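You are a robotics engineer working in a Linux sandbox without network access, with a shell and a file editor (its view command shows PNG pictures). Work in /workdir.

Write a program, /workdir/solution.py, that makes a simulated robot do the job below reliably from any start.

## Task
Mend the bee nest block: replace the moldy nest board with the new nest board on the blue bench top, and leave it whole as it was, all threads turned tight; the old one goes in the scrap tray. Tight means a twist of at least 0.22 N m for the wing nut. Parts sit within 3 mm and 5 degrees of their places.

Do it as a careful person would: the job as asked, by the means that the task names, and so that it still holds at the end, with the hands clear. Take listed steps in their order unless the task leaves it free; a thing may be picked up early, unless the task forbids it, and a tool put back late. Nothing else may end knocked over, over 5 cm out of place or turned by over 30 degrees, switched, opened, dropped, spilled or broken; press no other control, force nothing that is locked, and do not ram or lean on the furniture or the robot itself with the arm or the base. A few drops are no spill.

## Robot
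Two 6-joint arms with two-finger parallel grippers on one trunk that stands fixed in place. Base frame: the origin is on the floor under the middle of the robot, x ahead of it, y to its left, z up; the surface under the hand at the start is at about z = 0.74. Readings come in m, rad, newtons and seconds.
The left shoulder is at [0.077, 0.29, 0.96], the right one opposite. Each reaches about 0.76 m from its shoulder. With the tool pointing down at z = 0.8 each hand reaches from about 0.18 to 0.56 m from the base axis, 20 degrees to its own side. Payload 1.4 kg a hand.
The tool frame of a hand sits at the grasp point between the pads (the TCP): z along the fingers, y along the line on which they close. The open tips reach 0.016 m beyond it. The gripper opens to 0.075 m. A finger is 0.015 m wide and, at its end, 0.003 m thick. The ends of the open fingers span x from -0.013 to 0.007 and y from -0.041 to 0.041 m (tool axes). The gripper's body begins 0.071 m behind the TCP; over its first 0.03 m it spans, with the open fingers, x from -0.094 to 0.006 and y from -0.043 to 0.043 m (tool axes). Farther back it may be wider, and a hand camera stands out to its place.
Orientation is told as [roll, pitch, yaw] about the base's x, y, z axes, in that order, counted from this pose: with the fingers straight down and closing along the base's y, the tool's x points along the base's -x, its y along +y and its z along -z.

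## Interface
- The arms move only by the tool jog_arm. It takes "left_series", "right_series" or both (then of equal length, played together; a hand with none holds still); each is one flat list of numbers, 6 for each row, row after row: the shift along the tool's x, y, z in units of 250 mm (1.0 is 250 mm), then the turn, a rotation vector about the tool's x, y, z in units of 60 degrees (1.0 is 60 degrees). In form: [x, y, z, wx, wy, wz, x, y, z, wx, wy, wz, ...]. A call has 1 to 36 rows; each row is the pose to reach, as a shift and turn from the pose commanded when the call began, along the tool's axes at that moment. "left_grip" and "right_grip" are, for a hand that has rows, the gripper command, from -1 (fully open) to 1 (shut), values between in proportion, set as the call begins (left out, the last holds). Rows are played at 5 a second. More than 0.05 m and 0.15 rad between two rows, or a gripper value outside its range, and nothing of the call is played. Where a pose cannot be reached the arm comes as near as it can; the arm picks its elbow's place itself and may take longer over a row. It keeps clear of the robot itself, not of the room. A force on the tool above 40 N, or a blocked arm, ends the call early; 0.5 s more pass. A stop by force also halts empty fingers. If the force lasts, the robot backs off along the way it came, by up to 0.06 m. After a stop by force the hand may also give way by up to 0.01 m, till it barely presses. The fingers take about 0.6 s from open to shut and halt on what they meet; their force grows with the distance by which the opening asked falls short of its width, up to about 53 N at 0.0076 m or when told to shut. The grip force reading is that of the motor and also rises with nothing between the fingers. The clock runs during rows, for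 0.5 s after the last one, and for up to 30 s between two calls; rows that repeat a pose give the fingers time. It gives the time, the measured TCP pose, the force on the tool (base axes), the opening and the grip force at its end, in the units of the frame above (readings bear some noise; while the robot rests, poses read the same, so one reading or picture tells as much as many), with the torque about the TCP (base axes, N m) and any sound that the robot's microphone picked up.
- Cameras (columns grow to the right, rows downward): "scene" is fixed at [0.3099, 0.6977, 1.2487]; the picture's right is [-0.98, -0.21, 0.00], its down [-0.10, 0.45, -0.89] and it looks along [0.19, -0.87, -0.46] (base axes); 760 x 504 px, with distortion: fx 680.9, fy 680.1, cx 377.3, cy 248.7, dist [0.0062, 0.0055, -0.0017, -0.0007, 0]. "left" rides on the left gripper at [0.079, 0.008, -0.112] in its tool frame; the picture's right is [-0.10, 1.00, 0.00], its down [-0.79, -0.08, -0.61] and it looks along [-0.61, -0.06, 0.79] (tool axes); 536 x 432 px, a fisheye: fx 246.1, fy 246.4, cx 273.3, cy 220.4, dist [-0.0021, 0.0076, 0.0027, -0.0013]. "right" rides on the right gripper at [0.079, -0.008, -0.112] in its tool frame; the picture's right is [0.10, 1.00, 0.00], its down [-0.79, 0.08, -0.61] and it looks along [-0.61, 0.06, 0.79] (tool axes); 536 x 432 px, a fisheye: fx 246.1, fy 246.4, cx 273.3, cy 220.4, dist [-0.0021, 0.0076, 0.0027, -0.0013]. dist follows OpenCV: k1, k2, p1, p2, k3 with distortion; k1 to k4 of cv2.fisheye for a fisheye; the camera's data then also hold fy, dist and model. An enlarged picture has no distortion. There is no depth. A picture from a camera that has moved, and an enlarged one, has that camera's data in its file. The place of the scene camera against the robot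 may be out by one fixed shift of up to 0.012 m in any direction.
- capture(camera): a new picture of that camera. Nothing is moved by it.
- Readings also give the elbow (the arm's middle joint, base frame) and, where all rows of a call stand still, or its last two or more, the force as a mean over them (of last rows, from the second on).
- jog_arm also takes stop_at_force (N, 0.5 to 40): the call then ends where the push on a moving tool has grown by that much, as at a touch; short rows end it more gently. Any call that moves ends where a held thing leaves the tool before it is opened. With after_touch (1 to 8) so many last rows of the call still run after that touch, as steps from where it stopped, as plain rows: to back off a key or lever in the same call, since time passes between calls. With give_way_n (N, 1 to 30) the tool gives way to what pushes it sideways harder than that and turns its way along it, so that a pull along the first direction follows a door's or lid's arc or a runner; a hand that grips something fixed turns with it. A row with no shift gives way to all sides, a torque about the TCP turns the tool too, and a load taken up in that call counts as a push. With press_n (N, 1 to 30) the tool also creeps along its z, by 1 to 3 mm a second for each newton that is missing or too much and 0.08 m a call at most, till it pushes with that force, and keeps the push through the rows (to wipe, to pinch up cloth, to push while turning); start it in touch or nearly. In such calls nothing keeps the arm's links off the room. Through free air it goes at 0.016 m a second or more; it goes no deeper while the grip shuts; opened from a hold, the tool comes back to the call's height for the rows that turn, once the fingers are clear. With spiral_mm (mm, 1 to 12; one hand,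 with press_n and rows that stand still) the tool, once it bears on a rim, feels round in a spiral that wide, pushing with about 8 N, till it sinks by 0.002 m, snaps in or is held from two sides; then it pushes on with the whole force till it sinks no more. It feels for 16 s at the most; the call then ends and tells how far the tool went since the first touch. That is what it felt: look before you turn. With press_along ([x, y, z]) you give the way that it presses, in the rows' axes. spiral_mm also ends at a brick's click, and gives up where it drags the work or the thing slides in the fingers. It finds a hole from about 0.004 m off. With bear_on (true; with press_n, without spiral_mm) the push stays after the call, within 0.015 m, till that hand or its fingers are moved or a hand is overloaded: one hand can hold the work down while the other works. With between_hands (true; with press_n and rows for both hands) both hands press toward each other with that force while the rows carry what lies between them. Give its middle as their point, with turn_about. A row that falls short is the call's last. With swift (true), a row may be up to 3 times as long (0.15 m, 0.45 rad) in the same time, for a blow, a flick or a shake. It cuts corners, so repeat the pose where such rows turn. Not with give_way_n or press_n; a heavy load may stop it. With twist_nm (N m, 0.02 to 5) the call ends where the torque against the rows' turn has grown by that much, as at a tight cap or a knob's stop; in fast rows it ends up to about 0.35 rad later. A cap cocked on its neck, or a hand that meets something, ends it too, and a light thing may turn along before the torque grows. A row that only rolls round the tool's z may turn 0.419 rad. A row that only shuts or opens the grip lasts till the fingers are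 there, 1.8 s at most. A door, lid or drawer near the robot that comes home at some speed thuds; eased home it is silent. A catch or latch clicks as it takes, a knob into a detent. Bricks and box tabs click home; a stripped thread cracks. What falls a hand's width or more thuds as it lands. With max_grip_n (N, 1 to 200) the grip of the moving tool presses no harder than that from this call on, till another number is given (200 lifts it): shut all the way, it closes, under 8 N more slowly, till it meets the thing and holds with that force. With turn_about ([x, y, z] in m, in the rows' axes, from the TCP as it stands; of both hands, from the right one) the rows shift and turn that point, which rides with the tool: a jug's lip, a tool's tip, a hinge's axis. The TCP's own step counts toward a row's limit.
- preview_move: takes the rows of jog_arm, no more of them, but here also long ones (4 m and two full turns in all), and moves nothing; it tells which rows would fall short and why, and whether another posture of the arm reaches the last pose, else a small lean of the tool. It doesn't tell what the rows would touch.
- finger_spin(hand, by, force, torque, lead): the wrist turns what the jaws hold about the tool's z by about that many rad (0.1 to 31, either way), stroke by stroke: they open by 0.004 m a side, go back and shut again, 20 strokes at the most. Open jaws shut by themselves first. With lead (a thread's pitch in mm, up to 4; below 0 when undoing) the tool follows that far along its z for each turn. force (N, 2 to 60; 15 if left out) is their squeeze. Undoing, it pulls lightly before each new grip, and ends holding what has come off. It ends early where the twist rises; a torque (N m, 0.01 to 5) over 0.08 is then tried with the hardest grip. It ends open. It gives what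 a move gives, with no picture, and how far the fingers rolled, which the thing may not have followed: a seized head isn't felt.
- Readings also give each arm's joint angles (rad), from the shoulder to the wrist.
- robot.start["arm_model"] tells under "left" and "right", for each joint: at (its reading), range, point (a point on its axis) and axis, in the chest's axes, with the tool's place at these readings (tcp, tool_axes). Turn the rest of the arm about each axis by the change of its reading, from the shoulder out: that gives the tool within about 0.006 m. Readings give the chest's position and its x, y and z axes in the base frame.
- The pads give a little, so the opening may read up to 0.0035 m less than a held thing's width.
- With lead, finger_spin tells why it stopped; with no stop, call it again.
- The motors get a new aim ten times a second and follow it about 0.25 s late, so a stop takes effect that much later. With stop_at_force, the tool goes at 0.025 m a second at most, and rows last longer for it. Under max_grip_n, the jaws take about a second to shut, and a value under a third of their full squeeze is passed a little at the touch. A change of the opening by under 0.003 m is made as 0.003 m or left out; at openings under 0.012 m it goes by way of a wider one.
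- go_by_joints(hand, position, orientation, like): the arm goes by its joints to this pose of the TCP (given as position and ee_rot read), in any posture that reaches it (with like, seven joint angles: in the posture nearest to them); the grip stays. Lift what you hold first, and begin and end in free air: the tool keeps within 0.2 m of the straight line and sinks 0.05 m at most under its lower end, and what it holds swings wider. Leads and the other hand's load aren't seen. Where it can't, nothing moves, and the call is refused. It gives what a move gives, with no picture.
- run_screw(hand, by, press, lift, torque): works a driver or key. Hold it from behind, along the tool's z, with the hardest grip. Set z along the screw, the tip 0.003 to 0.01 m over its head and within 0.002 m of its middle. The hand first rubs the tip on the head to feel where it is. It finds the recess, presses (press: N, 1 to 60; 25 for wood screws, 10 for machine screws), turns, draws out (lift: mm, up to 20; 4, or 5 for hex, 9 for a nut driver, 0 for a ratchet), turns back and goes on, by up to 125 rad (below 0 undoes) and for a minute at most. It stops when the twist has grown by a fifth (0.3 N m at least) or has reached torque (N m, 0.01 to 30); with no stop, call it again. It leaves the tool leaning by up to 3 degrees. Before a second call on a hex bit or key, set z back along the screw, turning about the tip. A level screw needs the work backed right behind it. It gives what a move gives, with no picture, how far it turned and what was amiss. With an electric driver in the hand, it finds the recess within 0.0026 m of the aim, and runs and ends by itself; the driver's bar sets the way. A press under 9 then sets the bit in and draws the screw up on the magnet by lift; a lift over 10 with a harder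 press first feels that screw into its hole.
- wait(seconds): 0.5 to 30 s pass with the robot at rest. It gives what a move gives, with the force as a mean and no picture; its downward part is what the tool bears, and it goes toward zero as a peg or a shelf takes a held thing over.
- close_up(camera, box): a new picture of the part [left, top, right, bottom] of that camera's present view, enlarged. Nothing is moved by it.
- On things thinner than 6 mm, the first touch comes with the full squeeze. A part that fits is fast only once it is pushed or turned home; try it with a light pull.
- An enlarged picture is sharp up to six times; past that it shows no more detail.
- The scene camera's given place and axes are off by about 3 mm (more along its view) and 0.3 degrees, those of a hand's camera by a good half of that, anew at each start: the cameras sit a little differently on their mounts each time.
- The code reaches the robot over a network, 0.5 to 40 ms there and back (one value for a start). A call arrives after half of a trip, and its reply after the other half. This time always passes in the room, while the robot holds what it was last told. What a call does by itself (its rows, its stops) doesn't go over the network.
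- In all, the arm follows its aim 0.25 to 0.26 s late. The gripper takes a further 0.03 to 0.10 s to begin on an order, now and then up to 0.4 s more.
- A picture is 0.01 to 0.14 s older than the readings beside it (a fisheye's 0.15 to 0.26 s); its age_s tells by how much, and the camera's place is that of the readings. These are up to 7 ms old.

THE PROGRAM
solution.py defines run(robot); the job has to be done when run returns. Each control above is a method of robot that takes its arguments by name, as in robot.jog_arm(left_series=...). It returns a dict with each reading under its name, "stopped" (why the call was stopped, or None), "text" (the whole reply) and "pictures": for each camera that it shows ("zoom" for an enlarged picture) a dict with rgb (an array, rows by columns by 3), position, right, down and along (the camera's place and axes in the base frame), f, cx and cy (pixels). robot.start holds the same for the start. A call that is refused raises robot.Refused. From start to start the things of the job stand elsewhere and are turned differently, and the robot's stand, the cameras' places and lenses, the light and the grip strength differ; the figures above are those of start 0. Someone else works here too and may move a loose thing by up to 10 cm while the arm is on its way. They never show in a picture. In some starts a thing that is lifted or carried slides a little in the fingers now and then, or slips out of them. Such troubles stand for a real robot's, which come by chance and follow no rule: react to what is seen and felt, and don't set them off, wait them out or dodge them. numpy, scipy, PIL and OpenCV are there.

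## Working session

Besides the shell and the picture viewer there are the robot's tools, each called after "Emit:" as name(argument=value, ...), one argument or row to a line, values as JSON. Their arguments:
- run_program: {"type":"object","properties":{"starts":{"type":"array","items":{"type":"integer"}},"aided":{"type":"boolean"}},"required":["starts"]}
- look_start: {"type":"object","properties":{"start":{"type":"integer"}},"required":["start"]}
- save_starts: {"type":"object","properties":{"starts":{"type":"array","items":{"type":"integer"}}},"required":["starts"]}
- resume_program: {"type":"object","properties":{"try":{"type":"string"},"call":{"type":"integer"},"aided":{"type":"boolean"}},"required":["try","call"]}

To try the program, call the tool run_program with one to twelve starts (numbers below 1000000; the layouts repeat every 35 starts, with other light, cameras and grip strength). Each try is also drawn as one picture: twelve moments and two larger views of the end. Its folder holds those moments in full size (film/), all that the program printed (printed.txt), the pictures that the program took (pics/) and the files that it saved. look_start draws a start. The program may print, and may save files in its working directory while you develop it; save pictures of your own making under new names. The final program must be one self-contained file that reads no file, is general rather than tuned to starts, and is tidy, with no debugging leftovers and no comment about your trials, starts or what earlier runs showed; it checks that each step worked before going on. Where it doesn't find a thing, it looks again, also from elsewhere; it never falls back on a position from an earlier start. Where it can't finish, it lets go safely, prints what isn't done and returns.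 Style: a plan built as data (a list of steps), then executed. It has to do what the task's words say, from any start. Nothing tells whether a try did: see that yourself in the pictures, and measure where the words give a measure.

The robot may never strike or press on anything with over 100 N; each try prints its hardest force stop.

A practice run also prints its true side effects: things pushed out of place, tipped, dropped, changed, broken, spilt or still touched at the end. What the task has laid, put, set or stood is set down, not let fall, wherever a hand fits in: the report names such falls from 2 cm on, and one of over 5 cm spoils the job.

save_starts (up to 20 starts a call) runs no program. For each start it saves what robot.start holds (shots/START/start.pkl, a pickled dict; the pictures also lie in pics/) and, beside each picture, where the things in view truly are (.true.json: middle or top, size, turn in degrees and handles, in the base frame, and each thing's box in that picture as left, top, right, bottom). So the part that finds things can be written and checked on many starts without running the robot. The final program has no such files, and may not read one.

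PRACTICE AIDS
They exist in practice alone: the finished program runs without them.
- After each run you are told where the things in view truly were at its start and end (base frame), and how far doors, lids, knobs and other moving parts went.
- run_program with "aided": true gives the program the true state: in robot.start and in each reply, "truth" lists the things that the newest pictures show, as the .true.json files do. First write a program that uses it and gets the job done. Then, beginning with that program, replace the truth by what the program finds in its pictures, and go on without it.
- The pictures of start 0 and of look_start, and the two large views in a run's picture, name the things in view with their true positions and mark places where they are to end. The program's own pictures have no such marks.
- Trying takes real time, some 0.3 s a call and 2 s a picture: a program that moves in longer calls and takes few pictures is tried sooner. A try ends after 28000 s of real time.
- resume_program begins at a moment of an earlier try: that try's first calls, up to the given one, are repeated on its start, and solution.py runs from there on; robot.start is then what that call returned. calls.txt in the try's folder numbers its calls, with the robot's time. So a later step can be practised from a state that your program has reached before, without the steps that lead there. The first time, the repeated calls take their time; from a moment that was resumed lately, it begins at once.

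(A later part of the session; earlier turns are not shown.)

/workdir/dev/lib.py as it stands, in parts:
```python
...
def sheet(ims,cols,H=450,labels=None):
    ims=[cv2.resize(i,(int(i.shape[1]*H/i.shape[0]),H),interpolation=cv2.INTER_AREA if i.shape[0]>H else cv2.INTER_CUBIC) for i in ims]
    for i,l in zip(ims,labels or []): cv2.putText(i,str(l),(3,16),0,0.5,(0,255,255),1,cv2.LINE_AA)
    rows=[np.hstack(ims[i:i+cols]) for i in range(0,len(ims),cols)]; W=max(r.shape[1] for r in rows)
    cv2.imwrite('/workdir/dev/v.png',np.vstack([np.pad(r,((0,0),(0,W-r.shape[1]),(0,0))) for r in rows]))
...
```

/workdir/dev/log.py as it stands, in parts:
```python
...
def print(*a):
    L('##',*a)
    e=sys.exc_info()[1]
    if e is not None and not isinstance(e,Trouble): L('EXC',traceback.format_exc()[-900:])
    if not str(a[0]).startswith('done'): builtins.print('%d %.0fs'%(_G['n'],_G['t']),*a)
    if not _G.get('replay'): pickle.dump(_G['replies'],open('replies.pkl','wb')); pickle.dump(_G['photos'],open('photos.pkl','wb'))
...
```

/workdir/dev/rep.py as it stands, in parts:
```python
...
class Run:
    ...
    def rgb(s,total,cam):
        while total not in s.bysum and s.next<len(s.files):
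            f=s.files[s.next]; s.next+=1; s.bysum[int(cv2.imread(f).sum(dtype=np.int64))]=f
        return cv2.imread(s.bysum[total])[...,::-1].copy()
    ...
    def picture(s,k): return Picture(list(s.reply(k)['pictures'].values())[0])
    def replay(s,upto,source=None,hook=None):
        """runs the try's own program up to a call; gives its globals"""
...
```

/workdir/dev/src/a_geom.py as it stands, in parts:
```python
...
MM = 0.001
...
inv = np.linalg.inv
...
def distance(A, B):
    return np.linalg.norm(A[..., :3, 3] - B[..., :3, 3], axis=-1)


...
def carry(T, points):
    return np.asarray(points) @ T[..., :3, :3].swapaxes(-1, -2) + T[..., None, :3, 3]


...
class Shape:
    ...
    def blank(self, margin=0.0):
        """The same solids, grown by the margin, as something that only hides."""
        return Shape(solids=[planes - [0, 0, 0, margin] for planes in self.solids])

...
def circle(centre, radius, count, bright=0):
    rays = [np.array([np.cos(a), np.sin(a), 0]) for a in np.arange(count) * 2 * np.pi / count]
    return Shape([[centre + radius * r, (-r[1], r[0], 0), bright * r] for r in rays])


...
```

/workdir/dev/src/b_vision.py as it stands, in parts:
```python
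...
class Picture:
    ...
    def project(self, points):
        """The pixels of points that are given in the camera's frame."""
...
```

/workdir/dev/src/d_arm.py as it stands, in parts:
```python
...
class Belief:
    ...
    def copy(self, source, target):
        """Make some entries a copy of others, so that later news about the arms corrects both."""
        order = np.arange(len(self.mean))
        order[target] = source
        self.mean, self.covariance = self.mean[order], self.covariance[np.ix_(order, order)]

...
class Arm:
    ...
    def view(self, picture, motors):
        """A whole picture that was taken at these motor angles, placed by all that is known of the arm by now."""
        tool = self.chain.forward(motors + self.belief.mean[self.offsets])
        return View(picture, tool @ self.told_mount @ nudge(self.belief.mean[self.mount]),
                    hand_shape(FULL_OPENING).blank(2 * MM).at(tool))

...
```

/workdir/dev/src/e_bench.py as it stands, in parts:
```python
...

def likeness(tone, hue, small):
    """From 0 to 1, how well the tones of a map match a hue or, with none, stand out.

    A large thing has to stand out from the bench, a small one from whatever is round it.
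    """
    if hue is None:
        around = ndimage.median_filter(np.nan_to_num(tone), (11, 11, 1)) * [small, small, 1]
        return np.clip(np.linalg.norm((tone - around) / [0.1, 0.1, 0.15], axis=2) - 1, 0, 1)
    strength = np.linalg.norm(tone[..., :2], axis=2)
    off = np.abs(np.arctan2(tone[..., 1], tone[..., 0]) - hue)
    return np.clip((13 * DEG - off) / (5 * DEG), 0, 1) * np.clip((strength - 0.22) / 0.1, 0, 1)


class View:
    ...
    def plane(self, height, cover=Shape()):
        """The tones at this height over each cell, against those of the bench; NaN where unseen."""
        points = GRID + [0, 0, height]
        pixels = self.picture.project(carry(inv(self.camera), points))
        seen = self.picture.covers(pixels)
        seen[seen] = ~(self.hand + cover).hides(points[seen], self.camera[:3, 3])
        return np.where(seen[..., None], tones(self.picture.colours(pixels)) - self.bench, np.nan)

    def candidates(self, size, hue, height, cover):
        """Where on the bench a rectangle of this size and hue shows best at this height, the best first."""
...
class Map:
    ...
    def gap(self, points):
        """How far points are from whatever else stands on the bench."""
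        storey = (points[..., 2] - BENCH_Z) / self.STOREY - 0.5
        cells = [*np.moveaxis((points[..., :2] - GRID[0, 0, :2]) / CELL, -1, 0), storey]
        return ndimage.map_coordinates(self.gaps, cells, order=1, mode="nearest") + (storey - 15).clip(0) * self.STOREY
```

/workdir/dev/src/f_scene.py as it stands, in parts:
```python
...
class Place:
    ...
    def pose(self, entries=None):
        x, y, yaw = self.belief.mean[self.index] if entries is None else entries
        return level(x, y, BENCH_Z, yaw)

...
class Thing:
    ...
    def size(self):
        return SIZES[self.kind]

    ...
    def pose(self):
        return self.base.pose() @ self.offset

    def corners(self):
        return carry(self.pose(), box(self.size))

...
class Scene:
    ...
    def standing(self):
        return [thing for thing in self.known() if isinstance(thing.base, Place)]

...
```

```bash
cd /workdir/runs && for s in 38 42; do echo "=== $s"; awk '/DROPPED/{p=1} p' 021_start$s/log.txt | grep "DROPPED\|##\|drag\|transfer\| spot \|spot? wing nut 1 .* True\|grip \|RESULT\|dip\|STOP" | cut -c1-190 | head -60; done
```

```text
=== 38
 141  246.4 DROPPED (339.8 220.5 803.4 | 60.2 t25.0) [('wing nut', array([422.,  85., 862.]), -24.0, 0), ('wing nut', array([361., 210., 746.]), -120.0, 90)]
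 141  246.4 ## done: drop
 141  246.4  spot wing nut 1 1.00 left grasp (-1.1 -0.0 20.2 | -179.8 t170.6) (340.0 220.0 740.0 | 60.0 t0.0)
 142  249.2 ## trying to pick up again: wing nut 1 is not in the fingers
 189  288.0  spot? wing nut 1 right True (234.4 141.9 740.0 | 147.1 t0.0) TRUE d[126.6  68.1  -0.5] yaw 3 tilt 90
 189  288.0  transfer wing nut 1 0.74 left grasp (-6.7 0.0 19.6 | -0.0 t165.0) (298.1 189.3 745.6 | 80.0 t60.0)
 193  301.7 ## trying to pick up again: wing nut 1 is not where it was
 247  350.0  spot? wing nut 1 right True (387.1 45.3 740.0 | 166.1 t0.0) TRUE d[ 34.9  39.7 115.5] yaw 80 tilt 0
 247  350.0  drag wing nut 1 left grasp (2.7 4.7 18.7 | -120.0 t153.0) (387.1 45.3 740.0 | 166.1 t0.0) -> (326.5 10.3 740.0 | 166.1 t0.0)
 251  361.7 ## trying to pick up again: wing nut 1 is not where it was
 264  367.2  spot? wing nut 1 left True (356.9 211.3 740.0 | 147.8 t0.0) TRUE d[ 4.1 -1.3 -0.5] yaw 2 tilt 90
 264  367.2  drag wing nut 1 left grasp (0.5 3.1 19.6 | -100.0 t165.0) (356.9 211.3 740.0 | 147.8 t0.0) -> (322.3 231.3 740.0 | 147.8 t0.0)
 273  387.4     dip 6.0 went [-1.4  1.  -2.1  5.1  6.4 -0.3]
 274  388.7     grip 0 -> 11.1 F 57.0 moved [-0.4  1.2  1.9  6.1  0.2 -0. ]
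 276  392.4     grip 75 -> 74.8 F 0.1 moved [-0.1 -0.1  0.3 -1.8 -1.8 -2.1]
 278  394.9  transfer wing nut 1 -1.00 left grasp (-4.2 0.0 19.9 | -0.0 t171.0) (309.8 216.3 745.6 | 20.0 t60.0)
 278  394.9  spot wing nut 1 0.63 left grasp (-3.0 0.0 19.1 | -0.0 t158.0) (320.0 240.0 740.0 | 60.0 t0.0)
 286  409.0     dip 6.0 went [-1.2  0.2 -2.3  1.3  6.3 -0.1]
 287  410.3     grip 0 -> 31.9 F 56.9 moved [ 0.3  0.1  0.1  0.1 -0.8  0.3]
 294  423.6     grip 75 -> 74.8 F 0.1 moved [  4.4  -2.    1.5 -10.1 -15.    1.3]
 296  425.7  transfer wing nut 1 0.78 left grasp (-6.7 0.0 19.6 | -0.0 t165.0) (321.9 189.3 745.6 | 100.0 t60.0)
 303  433.9     dip 6.0 went [-1.   1.8 -2.1 11.4  6.2 -0.1]
 304  435.2     grip 0 -> 31.6 F 57.2 moved [ 0.6 -0.3  0.4  1.3 -1.8 -2.2]
 309  445.9 STOP stopped in row 5 (left hand): the held thing left the tool; the commanded pose is now the measured one
 309  445.9 ## trying to pick up again: the left arm stopped short: stopped in row 5 (left hand): the held thing left the tool; the commanded pose is now the measured one
 312  448.9     grip 75 -> 75.1 F 0.0 moved [-1.5  0.4 -0.2  0.6  6.4 -0.8]
 358  488.9  spot? wing nut 1 right True (319.6 193.4 740.0 | -29.4 t0.0) TRUE d[ 1.4 10.6  2.5] yaw 21 tilt 0
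 358  488.9  transfer wing nut 1 0.18 left grasp (-9.0 0.0 19.1 | 180.0 t158.0) (301.9 229.3 745.6 | 100.0 t60.0)
 358  488.9  spot wing nut 1 0.65 left grasp (-7.8 0.0 19.9 | 180.0 t171.0) (320.0 200.0 740.0 | 40.0 t0.0)
 362  506.0 ## trying to pick up again: wing nut 1 is not where it was
 416  556.3  spot? wing nut 1 right True (445.5 37.6 740.0 | -74.1 t0.0) TRUE d[-23.5  47.4 115.5] yaw -40 tilt 0
 416  556.3  drag wing nut 1 left grasp (2.4 -2.0 19.6 | 140.0 t165.0) (445.5 37.6 740.0 | -74.1 t0.0) -> (384.9 2.6 740.0 | -74.1 t0.0)
 418  568.1 ## trying to pick up again: wing nut 1 is not where it was
 442  584.0  spot? wing nut 1 left True (394.3 -206.4 740.0 | 131.0 t0.0) TRUE d[ 27.7 291.4 115.5] yaw -65 tilt 0
 442  584.0  drag wing nut 1 right grasp (-2.2 3.9 19.1 | 120.0 t158.0) (394.3 -206.4 740.0 | 131.0 t0.0) -> (429.3 -267.0 740.0 | 131.0 t0.0)
 446  597.7 ## trying to pick up again: wing nut 1 is not where it was
 481  624.2  spot? wing nut 1 right True (599.3 -183.3 740.0 | -138.7 t0.0) TRUE d[-177.3  268.3  115.5] yaw 25 tilt 0
 481  624.2 ## trying to pick up again: no hand can get at wing nut 1
 483  633.9 ## trying to pick up again: no hand can get at wing nut 1
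 485  636.4 ## trying to pick up again: no hand can get at wing nut 1
 487  638.9 ## trying to pick up again: no hand can get at wing nut 1
 489  641.3 ## trying to pick up again: no hand can get at wing nut 1
 489  641.3 ## not done: pick up again
 492  645.9 ## done: take the hands away
 492  645.9 ## end real 1101 s
=== 42
 128  224.9 DROPPED (481.4 141.2 813.9 | 139.9 t24.6) [('wing nut', array([376., -63., 862.]), -29.0, 0), ('wing nut', array([470., 120., 746.]), -25.0, 90)]
 128  224.9 ## done: drop
 128  224.9  spot wing nut 1 1.00 left grasp (2.8 0.0 18.4 | -0.1 t170.9) (480.0 140.0 740.0 | 140.0 t0.0)
 129  227.7 ## trying to pick up again: wing nut 1 is not in the fingers
 149  244.0  spot? wing nut 1 left True (468.5 125.9 740.0 | 66.9 t0.0) TRUE d[ 1.5 -5.9 -0.5] yaw -2 tilt 90
 149  244.0  drag wing nut 1 left grasp (6.6 2.4 17.7 | 20.0 t144.0) (468.5 125.9 740.0 | 66.9 t0.0) -> (503.1 145.9 740.0 | 66.9 t0.0)
 159  262.4     dip 6.0 went [-0.2  0.1 -1.5  1.   3.6  0.1]
 160  264.3     grip 0 -> 0.0 F 42.4 moved [-0.3 -0.2  0.8 -0.7  3.6 -0.2]
 162  268.1     grip 75 -> 75.1 F 0.1 moved [-0.2  0.1  0.   0.2  0.9 -0.1]
 165  270.6 ## trying to pick up again: wing nut 1 is not where it was
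 185  287.0  spot? wing nut 1 left True (467.3 104.3 740.0 | 16.9 t0.0) TRUE d[ 1.7 -5.3 -0.5] yaw -2 tilt 90
 185  287.0  drag wing nut 1 left grasp (5.4 4.5 17.7 | 40.0 t144.0) (467.3 104.3 740.0 | 16.9 t0.0) -> (502.3 164.9 740.0 | 16.9 t0.0)
 192  300.0 ## trying to pick up again: wing nut 1 is not where it was
 205  305.8  spot? wing nut 1 left True (465.3 105.1 740.0 | 17.4 t0.0) TRUE d[ 3.7 -6.1 -0.5] yaw -2 tilt 90
 205  305.8  drag wing nut 1 left grasp (3.5 6.1 17.7 | 60.0 t144.0) (465.3 105.1 740.0 | 17.4 t0.0) -> (500.3 165.7 740.0 | 17.4 t0.0)
 212  320.6 ## trying to pick up again: wing nut 1 is not where it was
 225  326.9  spot? wing nut 1 left True (465.3 104.6 740.0 | 17.4 t0.0) TRUE d[ 3.7 -5.6 -0.5] yaw -2 tilt 90
 225  326.9  drag wing nut 1 left grasp (1.6 2.7 19.6 | -120.0 t165.0) (465.3 104.6 740.0 | 17.4 t0.0) -> (500.3 165.2 740.0 | 17.4 t0.0)
 232  346.3     dip 6.0 went [-2.   0.5 -4.1  2.1  8.5  0.7]
 233  347.6     grip 0 -> 12.4 F 54.9 moved [ 0.4 -0.2  0.1 -1.  -1.8  0.4]
 235  352.0     grip 75 -> 74.8 F 0.0 moved [-0.  -0.   0.  -0.3 -0.   0. ]
 238  354.6 ## trying to pick up again: wing nut 1 is not where it was
 245  360.0  spot? wing nut 1 left True (492.9 161.0 740.0 | -40.1 t0.0) TRUE d[ 0.1 -1.  -0.5] yaw 0 tilt 117
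 245  360.0  transfer wing nut 1 0.73 left grasp (-9.0 0.0 19.1 | 180.0 t158.0) (274.6 210.6 745.6 | 60.0 t60.0)
 255  377.1     dip 6.0 went [-1.3  0.4 -3.7  1.3  4.6  0. ]
 256  378.5     grip 0 -> 32.7 F 54.9 moved [ 0.3  0.   0.1  0.1 -1.3  0.3]
 264  395.5     grip 75 -> 74.5 F 0.0 moved [0. 0. 0. 0. 0. 0.]
 267  397.6 ## trying to pick up again: wing nut 1 is not where it was
 285  414.2  spot? wing nut 1 left True (276.6 207.8 740.0 | 56.4 t0.0) TRUE d[ 1.4 -6.8 -0.5] yaw -0 tilt 117
 285  414.2  transfer wing nut 1 0.02 left grasp (-9.0 0.0 19.1 | 180.0 t158.0) (258.1 189.3 745.6 | 80.0 t60.0)
 285  414.2  spot wing nut 1 0.64 left grasp (-3.0 0.0 19.1 | -0.0 t158.0) (280.0 200.0 740.0 | 120.0 t0.0)
 293  430.3     dip 6.0 went [-1.8  0.6 -2.   2.9  8.9  0.1]
 294  431.6     grip 0 -> 32.7 F 55.1 moved [ 0.4 -0.1  0.1 -0.4 -0.9 -0. ]
 301  444.7     grip 75 -> 74.5 F 0.1 moved [-13.1  -5.6   2.7 -28.9  54.2  -7.9]
 303  446.8  transfer wing nut 1 0.73 right grasp (-9.0 0.0 19.1 | 180.0 t158.0) (538.1 -189.3 745.6 | -80.0 t60.0)
 312  464.7     dip 6.0 went [-0.4 -0.4 -1.2 -2.2  1.   0.3]
 313  466.0     grip 0 -> 32.7 F 55.2 moved [ 0.2  0.8  0.6  4.4 -1.6 -0.5]
 321  486.2     grip 75 -> 74.8 F 0.0 moved [ 0.   0.  -0.   0.1 -0.3 -0. ]
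 324  488.4 ## trying to pick up again: wing nut 1 is not where it was
 348  504.7  spot? wing nut 1 right True (542.4 -193.0 740.0 | -85.7 t0.0) TRUE d[-3.4 -2.  -0.5] yaw 7 tilt 117
 348  504.7  transfer wing nut 1 0.78 right grasp (-6.7 0.0 19.6 | -0.0 t165.0) (608.3 -207.0 745.6 | 140.0 t60.0)
 358  526.3     dip 6.0 went [-1.5 -0.8 -1.5 -4.9  9.3 -0.1]
 359  527.6     grip 0 -> 32.7 F 55.5 moved [  2.6   0.9  -0.    3.3 -10.3  -0.1]
 367  544.4     grip 75 -> 74.8 F 0.2 moved [-0.  -0.  -0.   0.1 -0.  -0.1]
 370  546.5 ## trying to pick up again: wing nut 1 is not where it was
 380  552.3  spot? wing nut 1 right True (611.9 -206.9 740.0 | 141.8 t0.0) TRUE d[ -1.9 -15.1  -0.5] yaw -2 tilt 117
 380  552.3  drag wing nut 1 right grasp (4.2 1.5 19.1 | 20.0 t158.0) (611.9 -206.9 740.0 | 141.8 t0.0) -> (591.9 -241.5 740.0 | 141.8 t0.0)
 387  567.4     dip 6.0 went [-0.7 -0.2 -2.  -0.5  3.5 -0.1]
 388  568.7     grip 0 -> 29.7 F 55.4 moved [ 0.9  0.1  0.1  0.5 -3.8 -0.1]
 390  572.4     grip 75 -> 75.1 F 0.1 moved [ 0.4 -0.1  0.  -0.3 -1.8 -0.3]
 393  574.9 ## trying to pick up again: wing nut 1 is not where it was
 405  580.4  spot? wing nut 1 right True (601.5 -238.8 740.0 | 124.2 t0.0) TRUE d[ -5.5 -10.2  -0.5] yaw -3 tilt 90
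 405  580.4  transfer wing nut 1 -1.00 left grasp (-3.0 0.0 19.1 | -0.0 t158.0) (589.1 -240.0 745.6 | 0.0 t60.0)
 405  580.4  spot wing nut 1 0.61 right grasp (-5.3 0.0 19.6 | 180.0 t165.0) (560.0 -200.0 740.0 | 100.0 t0.0)
 418  611.5     dip 6.0 went [-1.7 -0.5 -4.6 -2.1  8.3 -0.2]
 419  612.8     grip 0 -> 32.1 F 55.0 moved [ 0.1 -0.  -0.4  0.4 -1.2 -0.2]
 427  625.8     grip 75 -> 74.8 F 0.1 moved [-0.7 -0.3  0.1 -0.9  2.6 -0. ]
 429  627.9  transfer wing nut 1 0.78 right grasp (-6.7 0.0 19.6 | -0.0 t165.0) (608.3 -247.0 745.6 | 140.0 t60.0)
 432  632.8 ## trying to pick up again: wing nut 1 is not where it was
 456  649.0  spot? wing nut 1 right True (557.5 -200.8 740.0 | 97.4 t0.0) TRUE d[-1.5 -9.2 -0.5] yaw -0 tilt 90
```

```bash
cd /workdir/runs && for s in 52 54; do echo "=== $s"; awk '/DROPPED/{p=1} p' 021_start$s/log.txt | grep "DROPPED\|##\|drag\|transfer\| spot \|spot? wing nut 1 .* True\|grip 0\|RESULT\|STOP" | cut -c1-170 | head -48; done; cat ../dev/rep.py ../dev/lib.py
```

```text
=== 52
 137  241.0 DROPPED (359.5 220.0 815.6 | 39.9 t24.7) [('wing nut', array([420.,  36., 862.]), -23.0, 0), ('wing nut', array([383., 199., 746.]), -140.0, 117)]
 137  241.0 ## done: drop
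 137  241.0  spot wing nut 1 1.00 left grasp (-2.1 0.2 18.9 | -179.8 t170.4) (360.0 220.0 740.0 | 40.0 t0.0)
 138  243.8 ## trying to pick up again: wing nut 1 is not in the fingers
 173  269.1  spot? wing nut 1 left True (374.2 205.6 740.0 | 130.3 t0.0) TRUE d[ 8.8 -6.6 -0.5] yaw -0 tilt 117
 173  269.1  drag wing nut 1 left grasp (6.6 2.4 17.7 | 20.0 t144.0) (374.2 205.6 740.0 | 130.3 t0.0) -> (339.2 266.2 740.0 | 130.3 t0.0)
 184  290.9     grip 0 -> 0.0 F 37.0 moved [ 0.8  0.2  1.   1.2 -3.9  1.3]
 189  297.9 ## trying to pick up again: wing nut 1 is not where it was
 200  303.4  spot? wing nut 1 left True (391.5 196.7 740.0 | 93.6 t0.0) TRUE d[ 7.5 -7.7 -0.5] yaw -1 tilt 117
 200  303.4  drag wing nut 1 left grasp (3.5 6.1 17.7 | 60.0 t144.0) (391.5 196.7 740.0 | 93.6 t0.0) -> (356.5 257.3 740.0 | 93.6 t0.0)
 208  320.6     grip 0 -> 12.2 F 50.6 moved [ 1.8 -0.7  1.4 -3.1 -8.6 -0.8]
 212  327.6  transfer wing nut 1 0.73 left grasp (-9.0 0.0 19.1 | 180.0 t158.0) (301.9 289.3 745.6 | 100.0 t60.0)
 220  339.4     grip 0 -> 32.6 F 50.8 moved [ 0.6 -0.1  0.1 -0.4 -2.4 -0. ]
 229  355.1 ## done: pick up again
 229  355.1 RESULT (298.9 297.9 740.0 | -158.8 t0.0) TRUE d[11.1 -1.9 -0.5] yaw -0 tilt 0
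 229  355.1  spot wing nut 1 0.75 left grasp (-3.1 0.0 19.6 | -0.0 t165.0) (300.0 300.0 740.0 | 60.0 t0.0)
 236  364.3     grip 0 -> 11.8 F 51.1 moved [-0.2 -0.1 -0.2 -0.6  0.9  0.3]
 241  375.2 DROPPED (300.0 299.1 812.0 | 60.0 t24.8) [('wing nut', array([420.,  36., 862.]), -23.0, 0), ('wing nut', array([289., 312., 746.]), 49.0, 90)]
 241  375.2 ## done: drop
 241  375.2  spot wing nut 1 1.00 left grasp (-3.7 -0.2 18.2 | 0.1 t165.0) (300.0 300.0 740.0 | 60.0 t0.0)
 242  378.0 ## trying to pick up again: wing nut 1 is not in the fingers
 289  419.5  spot? wing nut 1 right True (352.6 406.0 740.0 | 79.4 t0.0) TRUE d[-63.6 -94.   -0.5] yaw 60 tilt 90
 289  419.5  transfer wing nut 1 0.73 left grasp (-9.0 0.0 19.1 | 180.0 t158.0) (341.9 370.7 745.6 | -100.0 t60.0)
 293  432.1 ## trying to pick up again: wing nut 1 is not where it was
 316  448.0  spot? wing nut 1 left True (281.5 313.6 740.0 | -41.6 t0.0) TRUE d[ 7.5 -1.6 -0.5] yaw 1 tilt 90
 316  448.0  transfer wing nut 1 -1.00 left grasp (-5.3 0.0 19.6 | 180.0 t165.0) (289.1 320.0 745.6 | 0.0 t60.0)
 316  448.0  spot wing nut 1 0.62 left grasp (-5.3 0.0 19.6 | 180.0 t165.0) (300.0 340.0 740.0 | 60.0 t0.0)
 326  471.9     grip 0 -> 32.0 F 50.7 moved [ 0.5  0.2  0.4  1.2 -0.1 -2.7]
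 335  488.1  transfer wing nut 1 0.73 left grasp (-9.0 0.0 19.1 | 180.0 t158.0) (298.1 310.7 745.6 | -80.0 t60.0)
 344  499.3     grip 0 -> 32.3 F 50.8 moved [ 0.2  0.   0.2  0.2 -1.  -0.2]
 353  517.8 ## done: pick up again
 353  517.8 RESULT (302.9 299.8 740.0 | 24.0 t0.0) TRUE d[11.1 -4.8 -0.5] yaw -0 tilt 0
 353  517.8  spot wing nut 1 0.75 left grasp (3.1 0.0 19.6 | 180.0 t165.0) (300.0 300.0 740.0 | 0.0 t0.0)
 360  527.5     grip 0 -> 11.8 F 50.7 moved [ 0.  -0.1 -0.  -0.3 -0.2 -0.3]
 365  535.6 DROPPED (301.2 299.9 801.2 | -0.0 t24.7) [('wing nut', array([420.,  36., 862.]), -23.0, 0), ('wing nut', array([313., 274., 746.]), 10.0, 117)]
 365  535.6 ## done: drop
 365  535.6  spot wing nut 1 1.00 left grasp (4.0 0.2 17.8 | -179.9 t165.3) (300.0 300.0 740.0 | 60.0 t0.0)
 366  539.4 ## trying to pick up again: wing nut 1 is not in the fingers
 411  580.0  spot? wing nut 1 right True (311.1 286.8 740.0 | 78.2 t0.0) TRUE d[  1.9 -12.8  -0.5] yaw 22 tilt 117
 411  580.0  transfer wing nut 1 0.73 left grasp (-9.0 0.0 19.1 | 180.0 t158.0) (314.6 290.6 745.6 | 60.0 t60.0)
 421  600.4     grip 0 -> 32.6 F 50.8 moved [ 0.7  0.1  0.3  0.4 -2.2  1.2]
 431  616.3 ## trying to pick up again: wing nut 1 is not where it was
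 449  632.7  spot? wing nut 1 left True (320.1 289.1 740.0 | 57.4 t0.0) TRUE d[ 3.9 -6.1 -0.5] yaw 2 tilt 117
 449  632.7  transfer wing nut 1 0.73 left grasp (-9.0 0.0 19.1 | 180.0 t158.0) (321.9 289.3 745.6 | 100.0 t60.0)
 457  646.8     grip 0 -> 32.6 F 51.5 moved [ 0.9 -0.3  0.1 -1.5 -3.7  1.2]
 467  662.3 ## trying to pick up again: wing nut 1 is not where it was
 502  689.4  spot? wing nut 1 left True (328.4 288.8 740.0 | 99.1 t0.0) TRUE d[ 6.6 -7.8 -0.5] yaw -1 tilt 117
 502  689.4  transfer wing nut 1 0.73 left grasp (-9.0 0.0 19.1 | 180.0 t158.0) (321.9 289.3 745.6 | 100.0 t60.0)
=== 54
 138  244.8 DROPPED (319.9 100.6 820.1 | 39.7 t25.0) [('wing nut', array([377., -64., 862.]), -30.0, 0), ('wing nut', array([301., 115., 746.]), -139.0, 90)]
 138  244.8 ## done: drop
 138  244.8  spot wing nut 1 1.00 left grasp (2.9 -0.0 21.5 | -0.1 t170.6) (320.0 100.0 740.0 | 40.0 t0.0)
 139  247.5 ## trying to pick up again: wing nut 1 is not in the fingers
 168  275.9  spot? wing nut 1 left True (317.1 111.7 740.0 | -43.5 t0.0) TRUE d[-16.1   3.3  -0.5] yaw -6 tilt 90
 168  275.9  transfer wing nut 1 0.73 left grasp (-9.0 0.0 19.1 | 180.0 t158.0) (538.1 189.3 745.6 | 80.0 t60.0)
 176  289.8     grip 0 -> 32.7 F 51.2 moved [-0.2 -0.3  0.  -1.5  0.9 -0.9]
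 185  308.7 ## done: pick up again
 185  308.7 RESULT (541.9 200.1 740.0 | -176.6 t0.0) TRUE d[-8.9 -3.1 -0.5] yaw 1 tilt 0
 185  308.7  spot wing nut 1 0.91 left grasp (2.9 -0.0 19.6 | -0.0 t166.0) (540.0 200.0 740.0 | 60.0 t0.0)
 192  318.6     grip 0 -> 11.8 F 51.1 moved [ 0.9 -0.2 -1.2 -1.3 -5.9 -0.1]
 197  329.1 DROPPED (538.0 200.3 811.2 | 60.1 t24.7) [('wing nut', array([377., -64., 862.]), -30.0, 0), ('wing nut', array([549., 185., 746.]), -103.0, 90)]
 197  329.1 ## done: drop
 197  329.1  spot wing nut 1 1.00 left grasp (3.2 -0.3 20.1 | -0.1 t166.7) (540.0 200.0 740.0 | 60.0 t0.0)
 198  332.0 ## trying to pick up again: wing nut 1 is not in the fingers
 218  348.9  spot? wing nut 1 left True (558.0 190.5 740.0 | 165.3 t0.0) TRUE d[-9.  -5.5 -0.5] yaw 2 tilt 90
 218  348.9  transfer wing nut 1 -1.00 left grasp (-3.0 0.0 19.1 | -0.0 t158.0) (549.1 200.0 745.6 | 0.0 t60.0)
 218  348.9  spot wing nut 1 0.33 left grasp (-3.0 0.0 19.1 | -0.0 t158.0) (560.0 200.0 740.0 | 80.0 t0.0)
 226  365.6     grip 0 -> 8.4 F 51.2 moved [  6.1  -0.6  11.6  -1.6 -26.4   3.4]
 226  365.6 ## trying to pick up again: the fingers missed wing nut 1
 234  373.0  spot? wing nut 1 left True (566.5 185.5 740.0 | 143.1 t0.0) TRUE d[-6.5 -5.5 -0.5] yaw -0 tilt 117
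 234  373.0  drag wing nut 1 left grasp (4.2 -3.5 18.7 | 140.0 t153.0) (566.5 185.5 740.0 | 143.1 t0.0) -> (531.5 246.1 740.0 | 143.1 t0.0)
 244  391.0     grip 0 -> 28.5 F 51.4 moved [-0.  -0.1 -0.  -0.9 -0.6 -0. ]
 249  398.0 ## trying to pick up again: wing nut 1 is not where it was
 256  403.6  spot? wing nut 1 left True (534.9 243.4 740.0 | -143.4 t0.0) TRUE d[-6.9 -1.4 -0.5] yaw -1 tilt 117
 256  403.6  transfer wing nut 1 -1.00 left grasp (-4.2 0.0 19.9 | -0.0 t171.0) (529.1 240.0 745.6 | 0.0 t60.0)
 256  403.6  spot wing nut 1 0.64 left grasp (-4.2 0.0 19.9 | -0.0 t171.0) (540.0 260.0 740.0 | 80.0 t0.0)
 264  420.7     grip 0 -> 32.7 F 51.2 moved [ 0.8 -0.3  0.1 -1.7 -3.2 -0.1]
 273  437.9  transfer wing nut 1 0.73 left grasp (-9.0 0.0 19.1 | 180.0 t158.0) (301.9 130.7 745.6 | -100.0 t60.0)
 281  450.0     grip 0 -> 32.7 F 51.1 moved [ 0.4 -0.1  0.4 -0.3 -1.2 -0. ]
 292  470.6 ## trying to pick up again: wing nut 1 is not where it was
 316  487.3  spot? wing nut 1 left True (305.1 133.3 740.0 | -100.5 t0.0) TRUE d[-9.1  1.7 -0.5] yaw 0 tilt 117
 316  487.3  transfer wing nut 1 0.73 left grasp (-9.0 0.0 19.1 | 180.0 t158.0) (485.4 250.6 745.6 | 120.0 t60.0)
 325  508.7     grip 0 -> 32.7 F 51.0 moved [ 0.9 -0.4  0.4 -0.7 -2.2  0.4]
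 336  529.9 ## trying to pick up again: wing nut 1 is not where it was
 356  547.4  spot? wing nut 1 left True (488.6 248.4 740.0 | 122.2 t0.0) TRUE d[-6.6 -7.4 -0.5] yaw -0 tilt 117
 356  547.4  transfer wing nut 1 0.78 left grasp (-6.7 0.0 19.6 | -0.0 t165.0) (538.1 169.3 745.6 | 80.0 t60.0)
 364  562.8     grip 0 -> 33.1 F 50.7 moved [ 0.9  0.2 -0.   1.4 -4.1 -0.4]
 375  580.6 ## trying to pick up again: wing nut 1 is not where it was
 388  586.0  spot? wing nut 1 left True (541.4 167.1 740.0 | 77.0 t0.0) TRUE d[-10.4  -8.1  -0.5] yaw -0 tilt 117
 388  586.0  transfer wing nut 1 -1.00 left grasp (-7.8 0.0 19.9 | 180.0 t171.0) (529.1 160.0 745.6 | 0.0 t60.0)
 388  586.0  spot wing nut 1 0.54 left grasp (-4.2 0.0 19.9 | -0.0 t171.0) (560.0 240.0 740.0 | 80.0 t0.0)
 397  611.8     grip 0 -> 32.7 F 51.2 moved [-0.5  0.2 -0.4  0.5  1.6 -0. ]
 407  627.9  transfer wing nut 1 0.73 left grasp (-9.0 0.0 19.1 | 180.0 t158.0) (561.9 270.7 745.6 | -100.0 t60.0)
 417  641.7     grip 0 -> 32.7 F 51.4 moved [ 0.5 -0.   0.3 -0.2 -1.5  0.1]
 428  662.6 ## trying to pick up again: wing nut 1 is not where it was
 451  679.2  spot? wing nut 1 left True (561.8 263.1 740.0 | -83.5 t0.0) TRUE d[-7.8  9.9 -0.5] yaw -16 tilt 117
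 451  679.2  transfer wing nut 1 0.73 left grasp (-9.0 0.0 19.1 | 180.0 t158.0) (561.9 229.3 745.6 | 100.0 t60.0)
# replay helpers
import sys,os; sys.path.insert(0,'/workdir/dev')
from lib import *
import builtins
class Stop(BaseException): pass
class Run:
    def __init__(s,name):
        s.dir=f'/workdir/runs/{name}'; s.R=pickle.load(open(s.dir+'/replies.pkl','rb'))
        s.files=sorted(glob.glob(s.dir+'/pics/*.png'),key=lambda f:int(os.path.basename(f).split('_')[0]))
        s.bysum={}; s.next=0
    def rgb(s,total,cam):
        while total not in s.bysum and s.next<len(s.files):
            f=s.files[s.next]; s.next+=1; s.bysum[int(cv2.imread(f).sum(dtype=np.int64))]=f
        return cv2.imread(s.bysum[total])[...,::-1].copy()
    def reply(s,k):
        name,args,rep=s.R[k]
        if isinstance(rep,str) or k==0: return rep
        rep=dict(rep); rep['pictures']={c:({**p,'rgb':s.rgb(p['sum'],c)} if name in('capture','close_up') else p) for c,p in rep['pictures'].items()}
        return rep
    def picture(s,k): return Picture(list(s.reply(k)['pictures'].values())[0])
    def replay(s,upto,source=None,hook=None):
        """runs the try's own program up to a call; gives its globals"""
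        run=s
        class Robot:
            class Refused(Exception): pass
            start=run.R[0][2]; k=0
            def __getattr__(r,name):
                def call(**a):
                    r.k+=1
                    if r.k>upto or r.k>=len(run.R): raise Stop()
                    if run.R[r.k][0]!=name: builtins.print('diverged at',r.k,name,run.R[r.k][0]); raise Stop()
                    rep=run.reply(r.k)
                    if isinstance(rep,str): raise r.Refused(rep)
                    return rep
                return call
        G={}; exec(compile(source or open(s.dir+'/solution.py').read(),'sol','exec'),G)
        G['_G'].update(replay=True,logname='/tmp/replay_log.txt')
        if hook: hook(G)
        try: G['run'](Robot())
        except Stop: pass
        return G
import glob,os,pickle,json,time
_d=os.path.dirname(os.path.abspath(__file__))
for _f in sorted(glob.glob(_d+'/src/*.py')): exec(compile(open(_f).read(),_f,'exec'),globals())
np.set_printoptions(precision=2,suppress=True,linewidth=200)
R0=np.diag([-1.,1,-1])
def toolpose(r,h): return pose(r[h+'_position'],Rotation.from_euler('xyz',r[h+'_ee_rot']).as_matrix()@R0)
def tpose(t,along=90): return level(t['centre'][0],t['centre'][1],t['foot_top_z'][0],(t['yaw']+along)*DEG)
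def draw(pic,shape=None,T=None,fit=None,k=2,crop=True,size=None):
    im=cv2.resize(pic.rgb.clip(0,255).astype('u1')[...,::-1],None,fx=k,fy=k,interpolation=cv2.INTER_CUBIC).copy(); U=[]
    def dots(u,cols):
        for p,c in zip(u,cols): cv2.circle(im,tuple(int(v) for v in ((p+.5)*k-.5)*16),16,c,-1,cv2.LINE_AA,4)
        U.append(u)
    if T is not None:
        try: u=Edges(pic,shape,T).pixels; dots(u,[(255,255,0)]*len(u))
        except Trouble: pass
    for f in ([] if fit is None else fit if isinstance(fit,list) else [fit]):
        if f is not None: dots(f.edges.pixels,[(0,255,0) if h>.4 else (255,0,255) for h in f.hits])
    if crop and U:
        u=np.vstack(U)*k; c=(u.min(0)+u.max(0))/2; r=(u.max(0)-u.min(0)).max()/2+15
        im=cv2.getRectSubPix(im,(int(2*r),int(2*r)),tuple(map(float,c.round())))
    return im
def sheet(ims,cols,H=450,labels=None):
    ims=[cv2.resize(i,(int(i.shape[1]*H/i.shape[0]),H),interpolation=cv2.INTER_AREA if i.shape[0]>H else cv2.INTER_CUBIC) for i in ims]
    for i,l in zip(ims,labels or []): cv2.putText(i,str(l),(3,16),0,0.5,(0,255,255),1,cv2.LINE_AA)
    rows=[np.hstack(ims[i:i+cols]) for i in range(0,len(ims),cols)]; W=max(r.shape[1] for r in rows)
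    cv2.imwrite('/workdir/dev/v.png',np.vstack([np.pad(r,((0,0),(0,W-r.shape[1]),(0,0))) for r in rows]))
def loadpic(f):
    d=json.load(open(f[:-4]+'.json')); d['rgb']=cv2.imread(f)[...,::-1].copy()
    for k in('dist',): 
        if k in d: d[k]=np.array(d[k])
    return Picture(d)
def truths(s):
    T={}
    for c in ['scene','left','right']:
        for t in json.load(open(f'/workdir/shots/{s}/pics/000_{c}.true.json'))['things']:
            if 'centre' in t: T[(t['name'],tuple(t['centre']))]=t
    return list(T.values())
def layout(s):
    T=truths(s%35); g=lambda t:level(*t['centre'][:2],BENCH_Z,(t['yaw']+90)*DEG)
    return dict(foot=[g(t) for t in T if t['name']=='nest block foot'][0],board=[g(t) for t in T if t['name']=='nest board' and t['centre'][2]<.75][0],tray=[g(t) for t in T if t['name']=='scrap tray'][0])
```

```bash
cd /workdir/dev && cat > a.py <<'E'
from rep import *
ims=[];labs=[]
for name,lo,hi,true in (('021_start46',135,165,(487.7,164.7)),('021_start38',143,190,(356.9,211.3)),('021_start38',312,420,(290,160))):
    r=Run(name); P=pickle.load(open(r.dir+'/photos.pkl','rb'))
    for p in [p for p in P if p['whole'] and lo<=p['k']<=hi][:3]:
        pic=r.picture(p['k']); im=pic.rgb.clip(0,255).astype('u1')[...,::-1].copy()
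        u=pic.project(carry(inv(p['camera']),[(true[0]*MM,true[1]*MM,.745)]))[0]
        cv2.circle(im,tuple(int(v) for v in u),22,(0,0,255),1); ims.append(im); labs.append('%s %d'%(name[-2:],p['k']))
sheet(ims,3,H=432,labels=labs)
E
python3 a.py
```

```text
(no output)
```

View /workdir/dev/v.png

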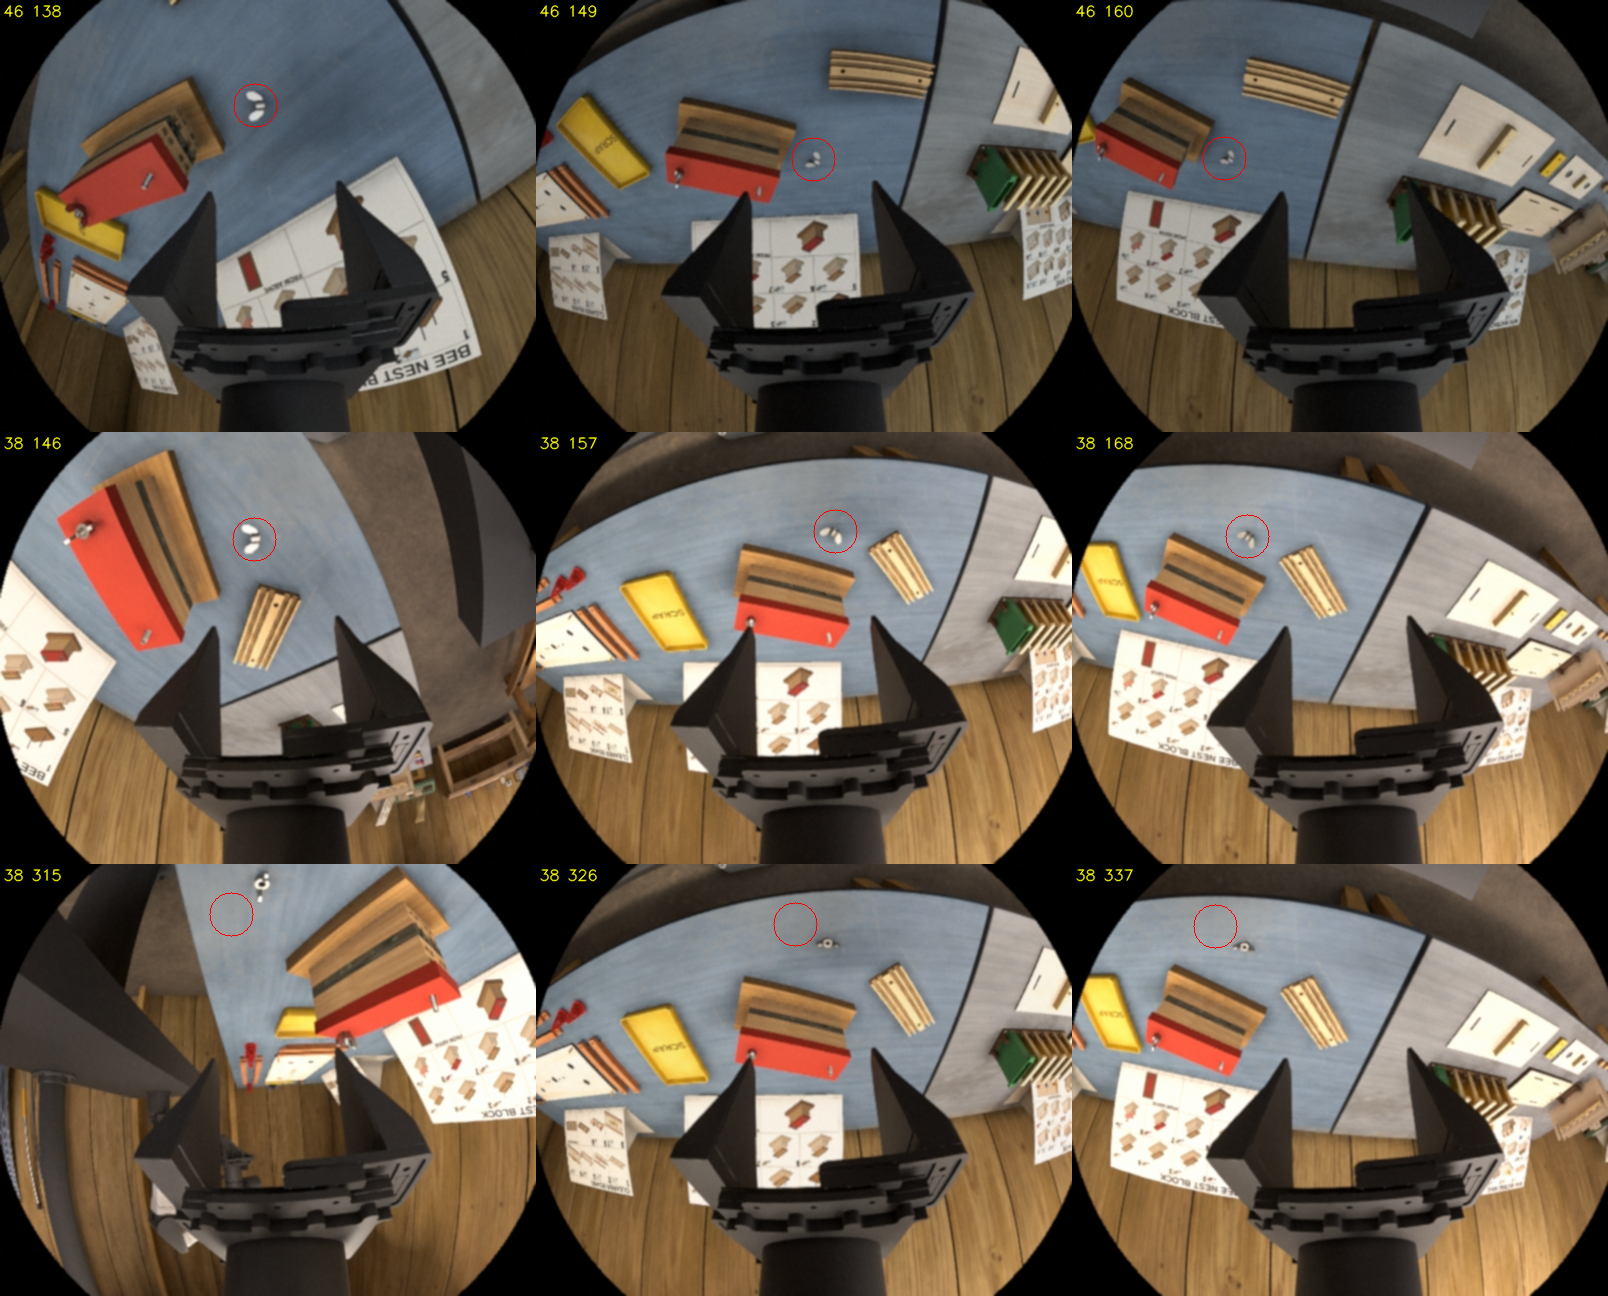

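```bash
cd /workdir/dev && cat > a.py <<'E'
from rep import *
import builtins
OUT=[]
def hook(G):
    S=G['Scene']; f=S.likely_poses
    def lp(s,thing,view):
        r=f(s,thing,view)
        if thing in s.nuts:
            others=[o for o in s.standing() if o not in (thing,s.tray)]
            cover=G['total'](G['solid'](o.corners()) for o in others).blank(2*MM)
            like=G['likeness'](view.plane(thing.size[2]/2,cover),None,True)
            c=view.candidates(thing.size,None,thing.size[2]/2,cover)
            builtins.print(G['_G']['n'],thing.kind,'last',(thing.pose()[:2,3]*1e3).round(),'tried',[tuple((T[:2,3]*1e3).round()) for T in r],'n',len(c),'gaps',[(tuple((T[:2,3]*1e3).round()),round(float(s.map.gap(T[None,:3,3])[0])*1e3)) for T in c if distance(T,thing.pose())<.06])
            OUT.append((like,s.map.bare,s.map.gaps[...,0]))
        return r
    S.likely_poses=lp
Run('021_start46').replay(166,hook=hook)
Run('021_start38').replay(172,hook=hook)
ims=[]
for like,bare,g in OUT[:6]:
    im=np.dstack([bare*90,np.nan_to_num(like)*255,np.nan_to_num(like)*255*(g>0)+(g<=0)*100]).astype('u1'); ims.append(im[::-1,::-1].copy())
sheet(ims,2,H=450)
E
timeout 560 python3 a.py
```

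```text
134 234s trying to pick up again: wing nut 1 is not in the fingers
139 nut last [500. 180.] tried [(np.float64(500.0), np.float64(180.0)), (np.float64(520.0), np.float64(360.0)), (np.float64(556.0), np.float64(360.0)), (np.float64(644.0), np.float64(360.0))] n 52 gaps [((np.float64(484.0), np.float64(168.0)), 189)]
150 toppled last [500. 180.] tried [(np.float64(500.0), np.float64(180.0)), (np.float64(488.0), np.float64(164.0)), (np.float64(552.0), np.float64(356.0)), (np.float64(500.0), np.float64(360.0))] n 59 gaps [((np.float64(488.0), np.float64(164.0)), 184)]
161 toppled last [500. 180.] tried [(np.float64(500.0), np.float64(180.0)), (np.float64(484.0), np.float64(172.0)), (np.float64(328.0), np.float64(8.0)), (np.float64(340.0), np.float64(364.0))] n 40 gaps [((np.float64(484.0), np.float64(172.0)), 190)]
142 249s trying to pick up again: wing nut 1 is not in the fingers
147 nut last [340. 220.] tried [(np.float64(340.0), np.float64(220.0)), (np.float64(392.0), np.float64(452.0)), (np.float64(276.0), np.float64(452.0)), (np.float64(360.0), np.float64(208.0))] n 25 gaps [((np.float64(360.0), np.float64(208.0)), 361)]
158 toppled last [340. 220.] tried [(np.float64(340.0), np.float64(220.0)), (np.float64(232.0), np.float64(248.0)), (np.float64(236.0), np.float64(428.0)), (np.float64(236.0), np.float64(296.0))] n 75 gaps [((np.float64(360.0), np.float64(208.0)), 361)]
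169 toppled last [340. 220.] tried [(np.float64(340.0), np.float64(220.0)), (np.float64(220.0), np.float64(332.0)), (np.float64(232.0), np.float64(108.0)), (np.float64(224.0), np.float64(384.0))] n 61 gaps [((np.float64(356.0), np.float64(216.0)), 366)]
```

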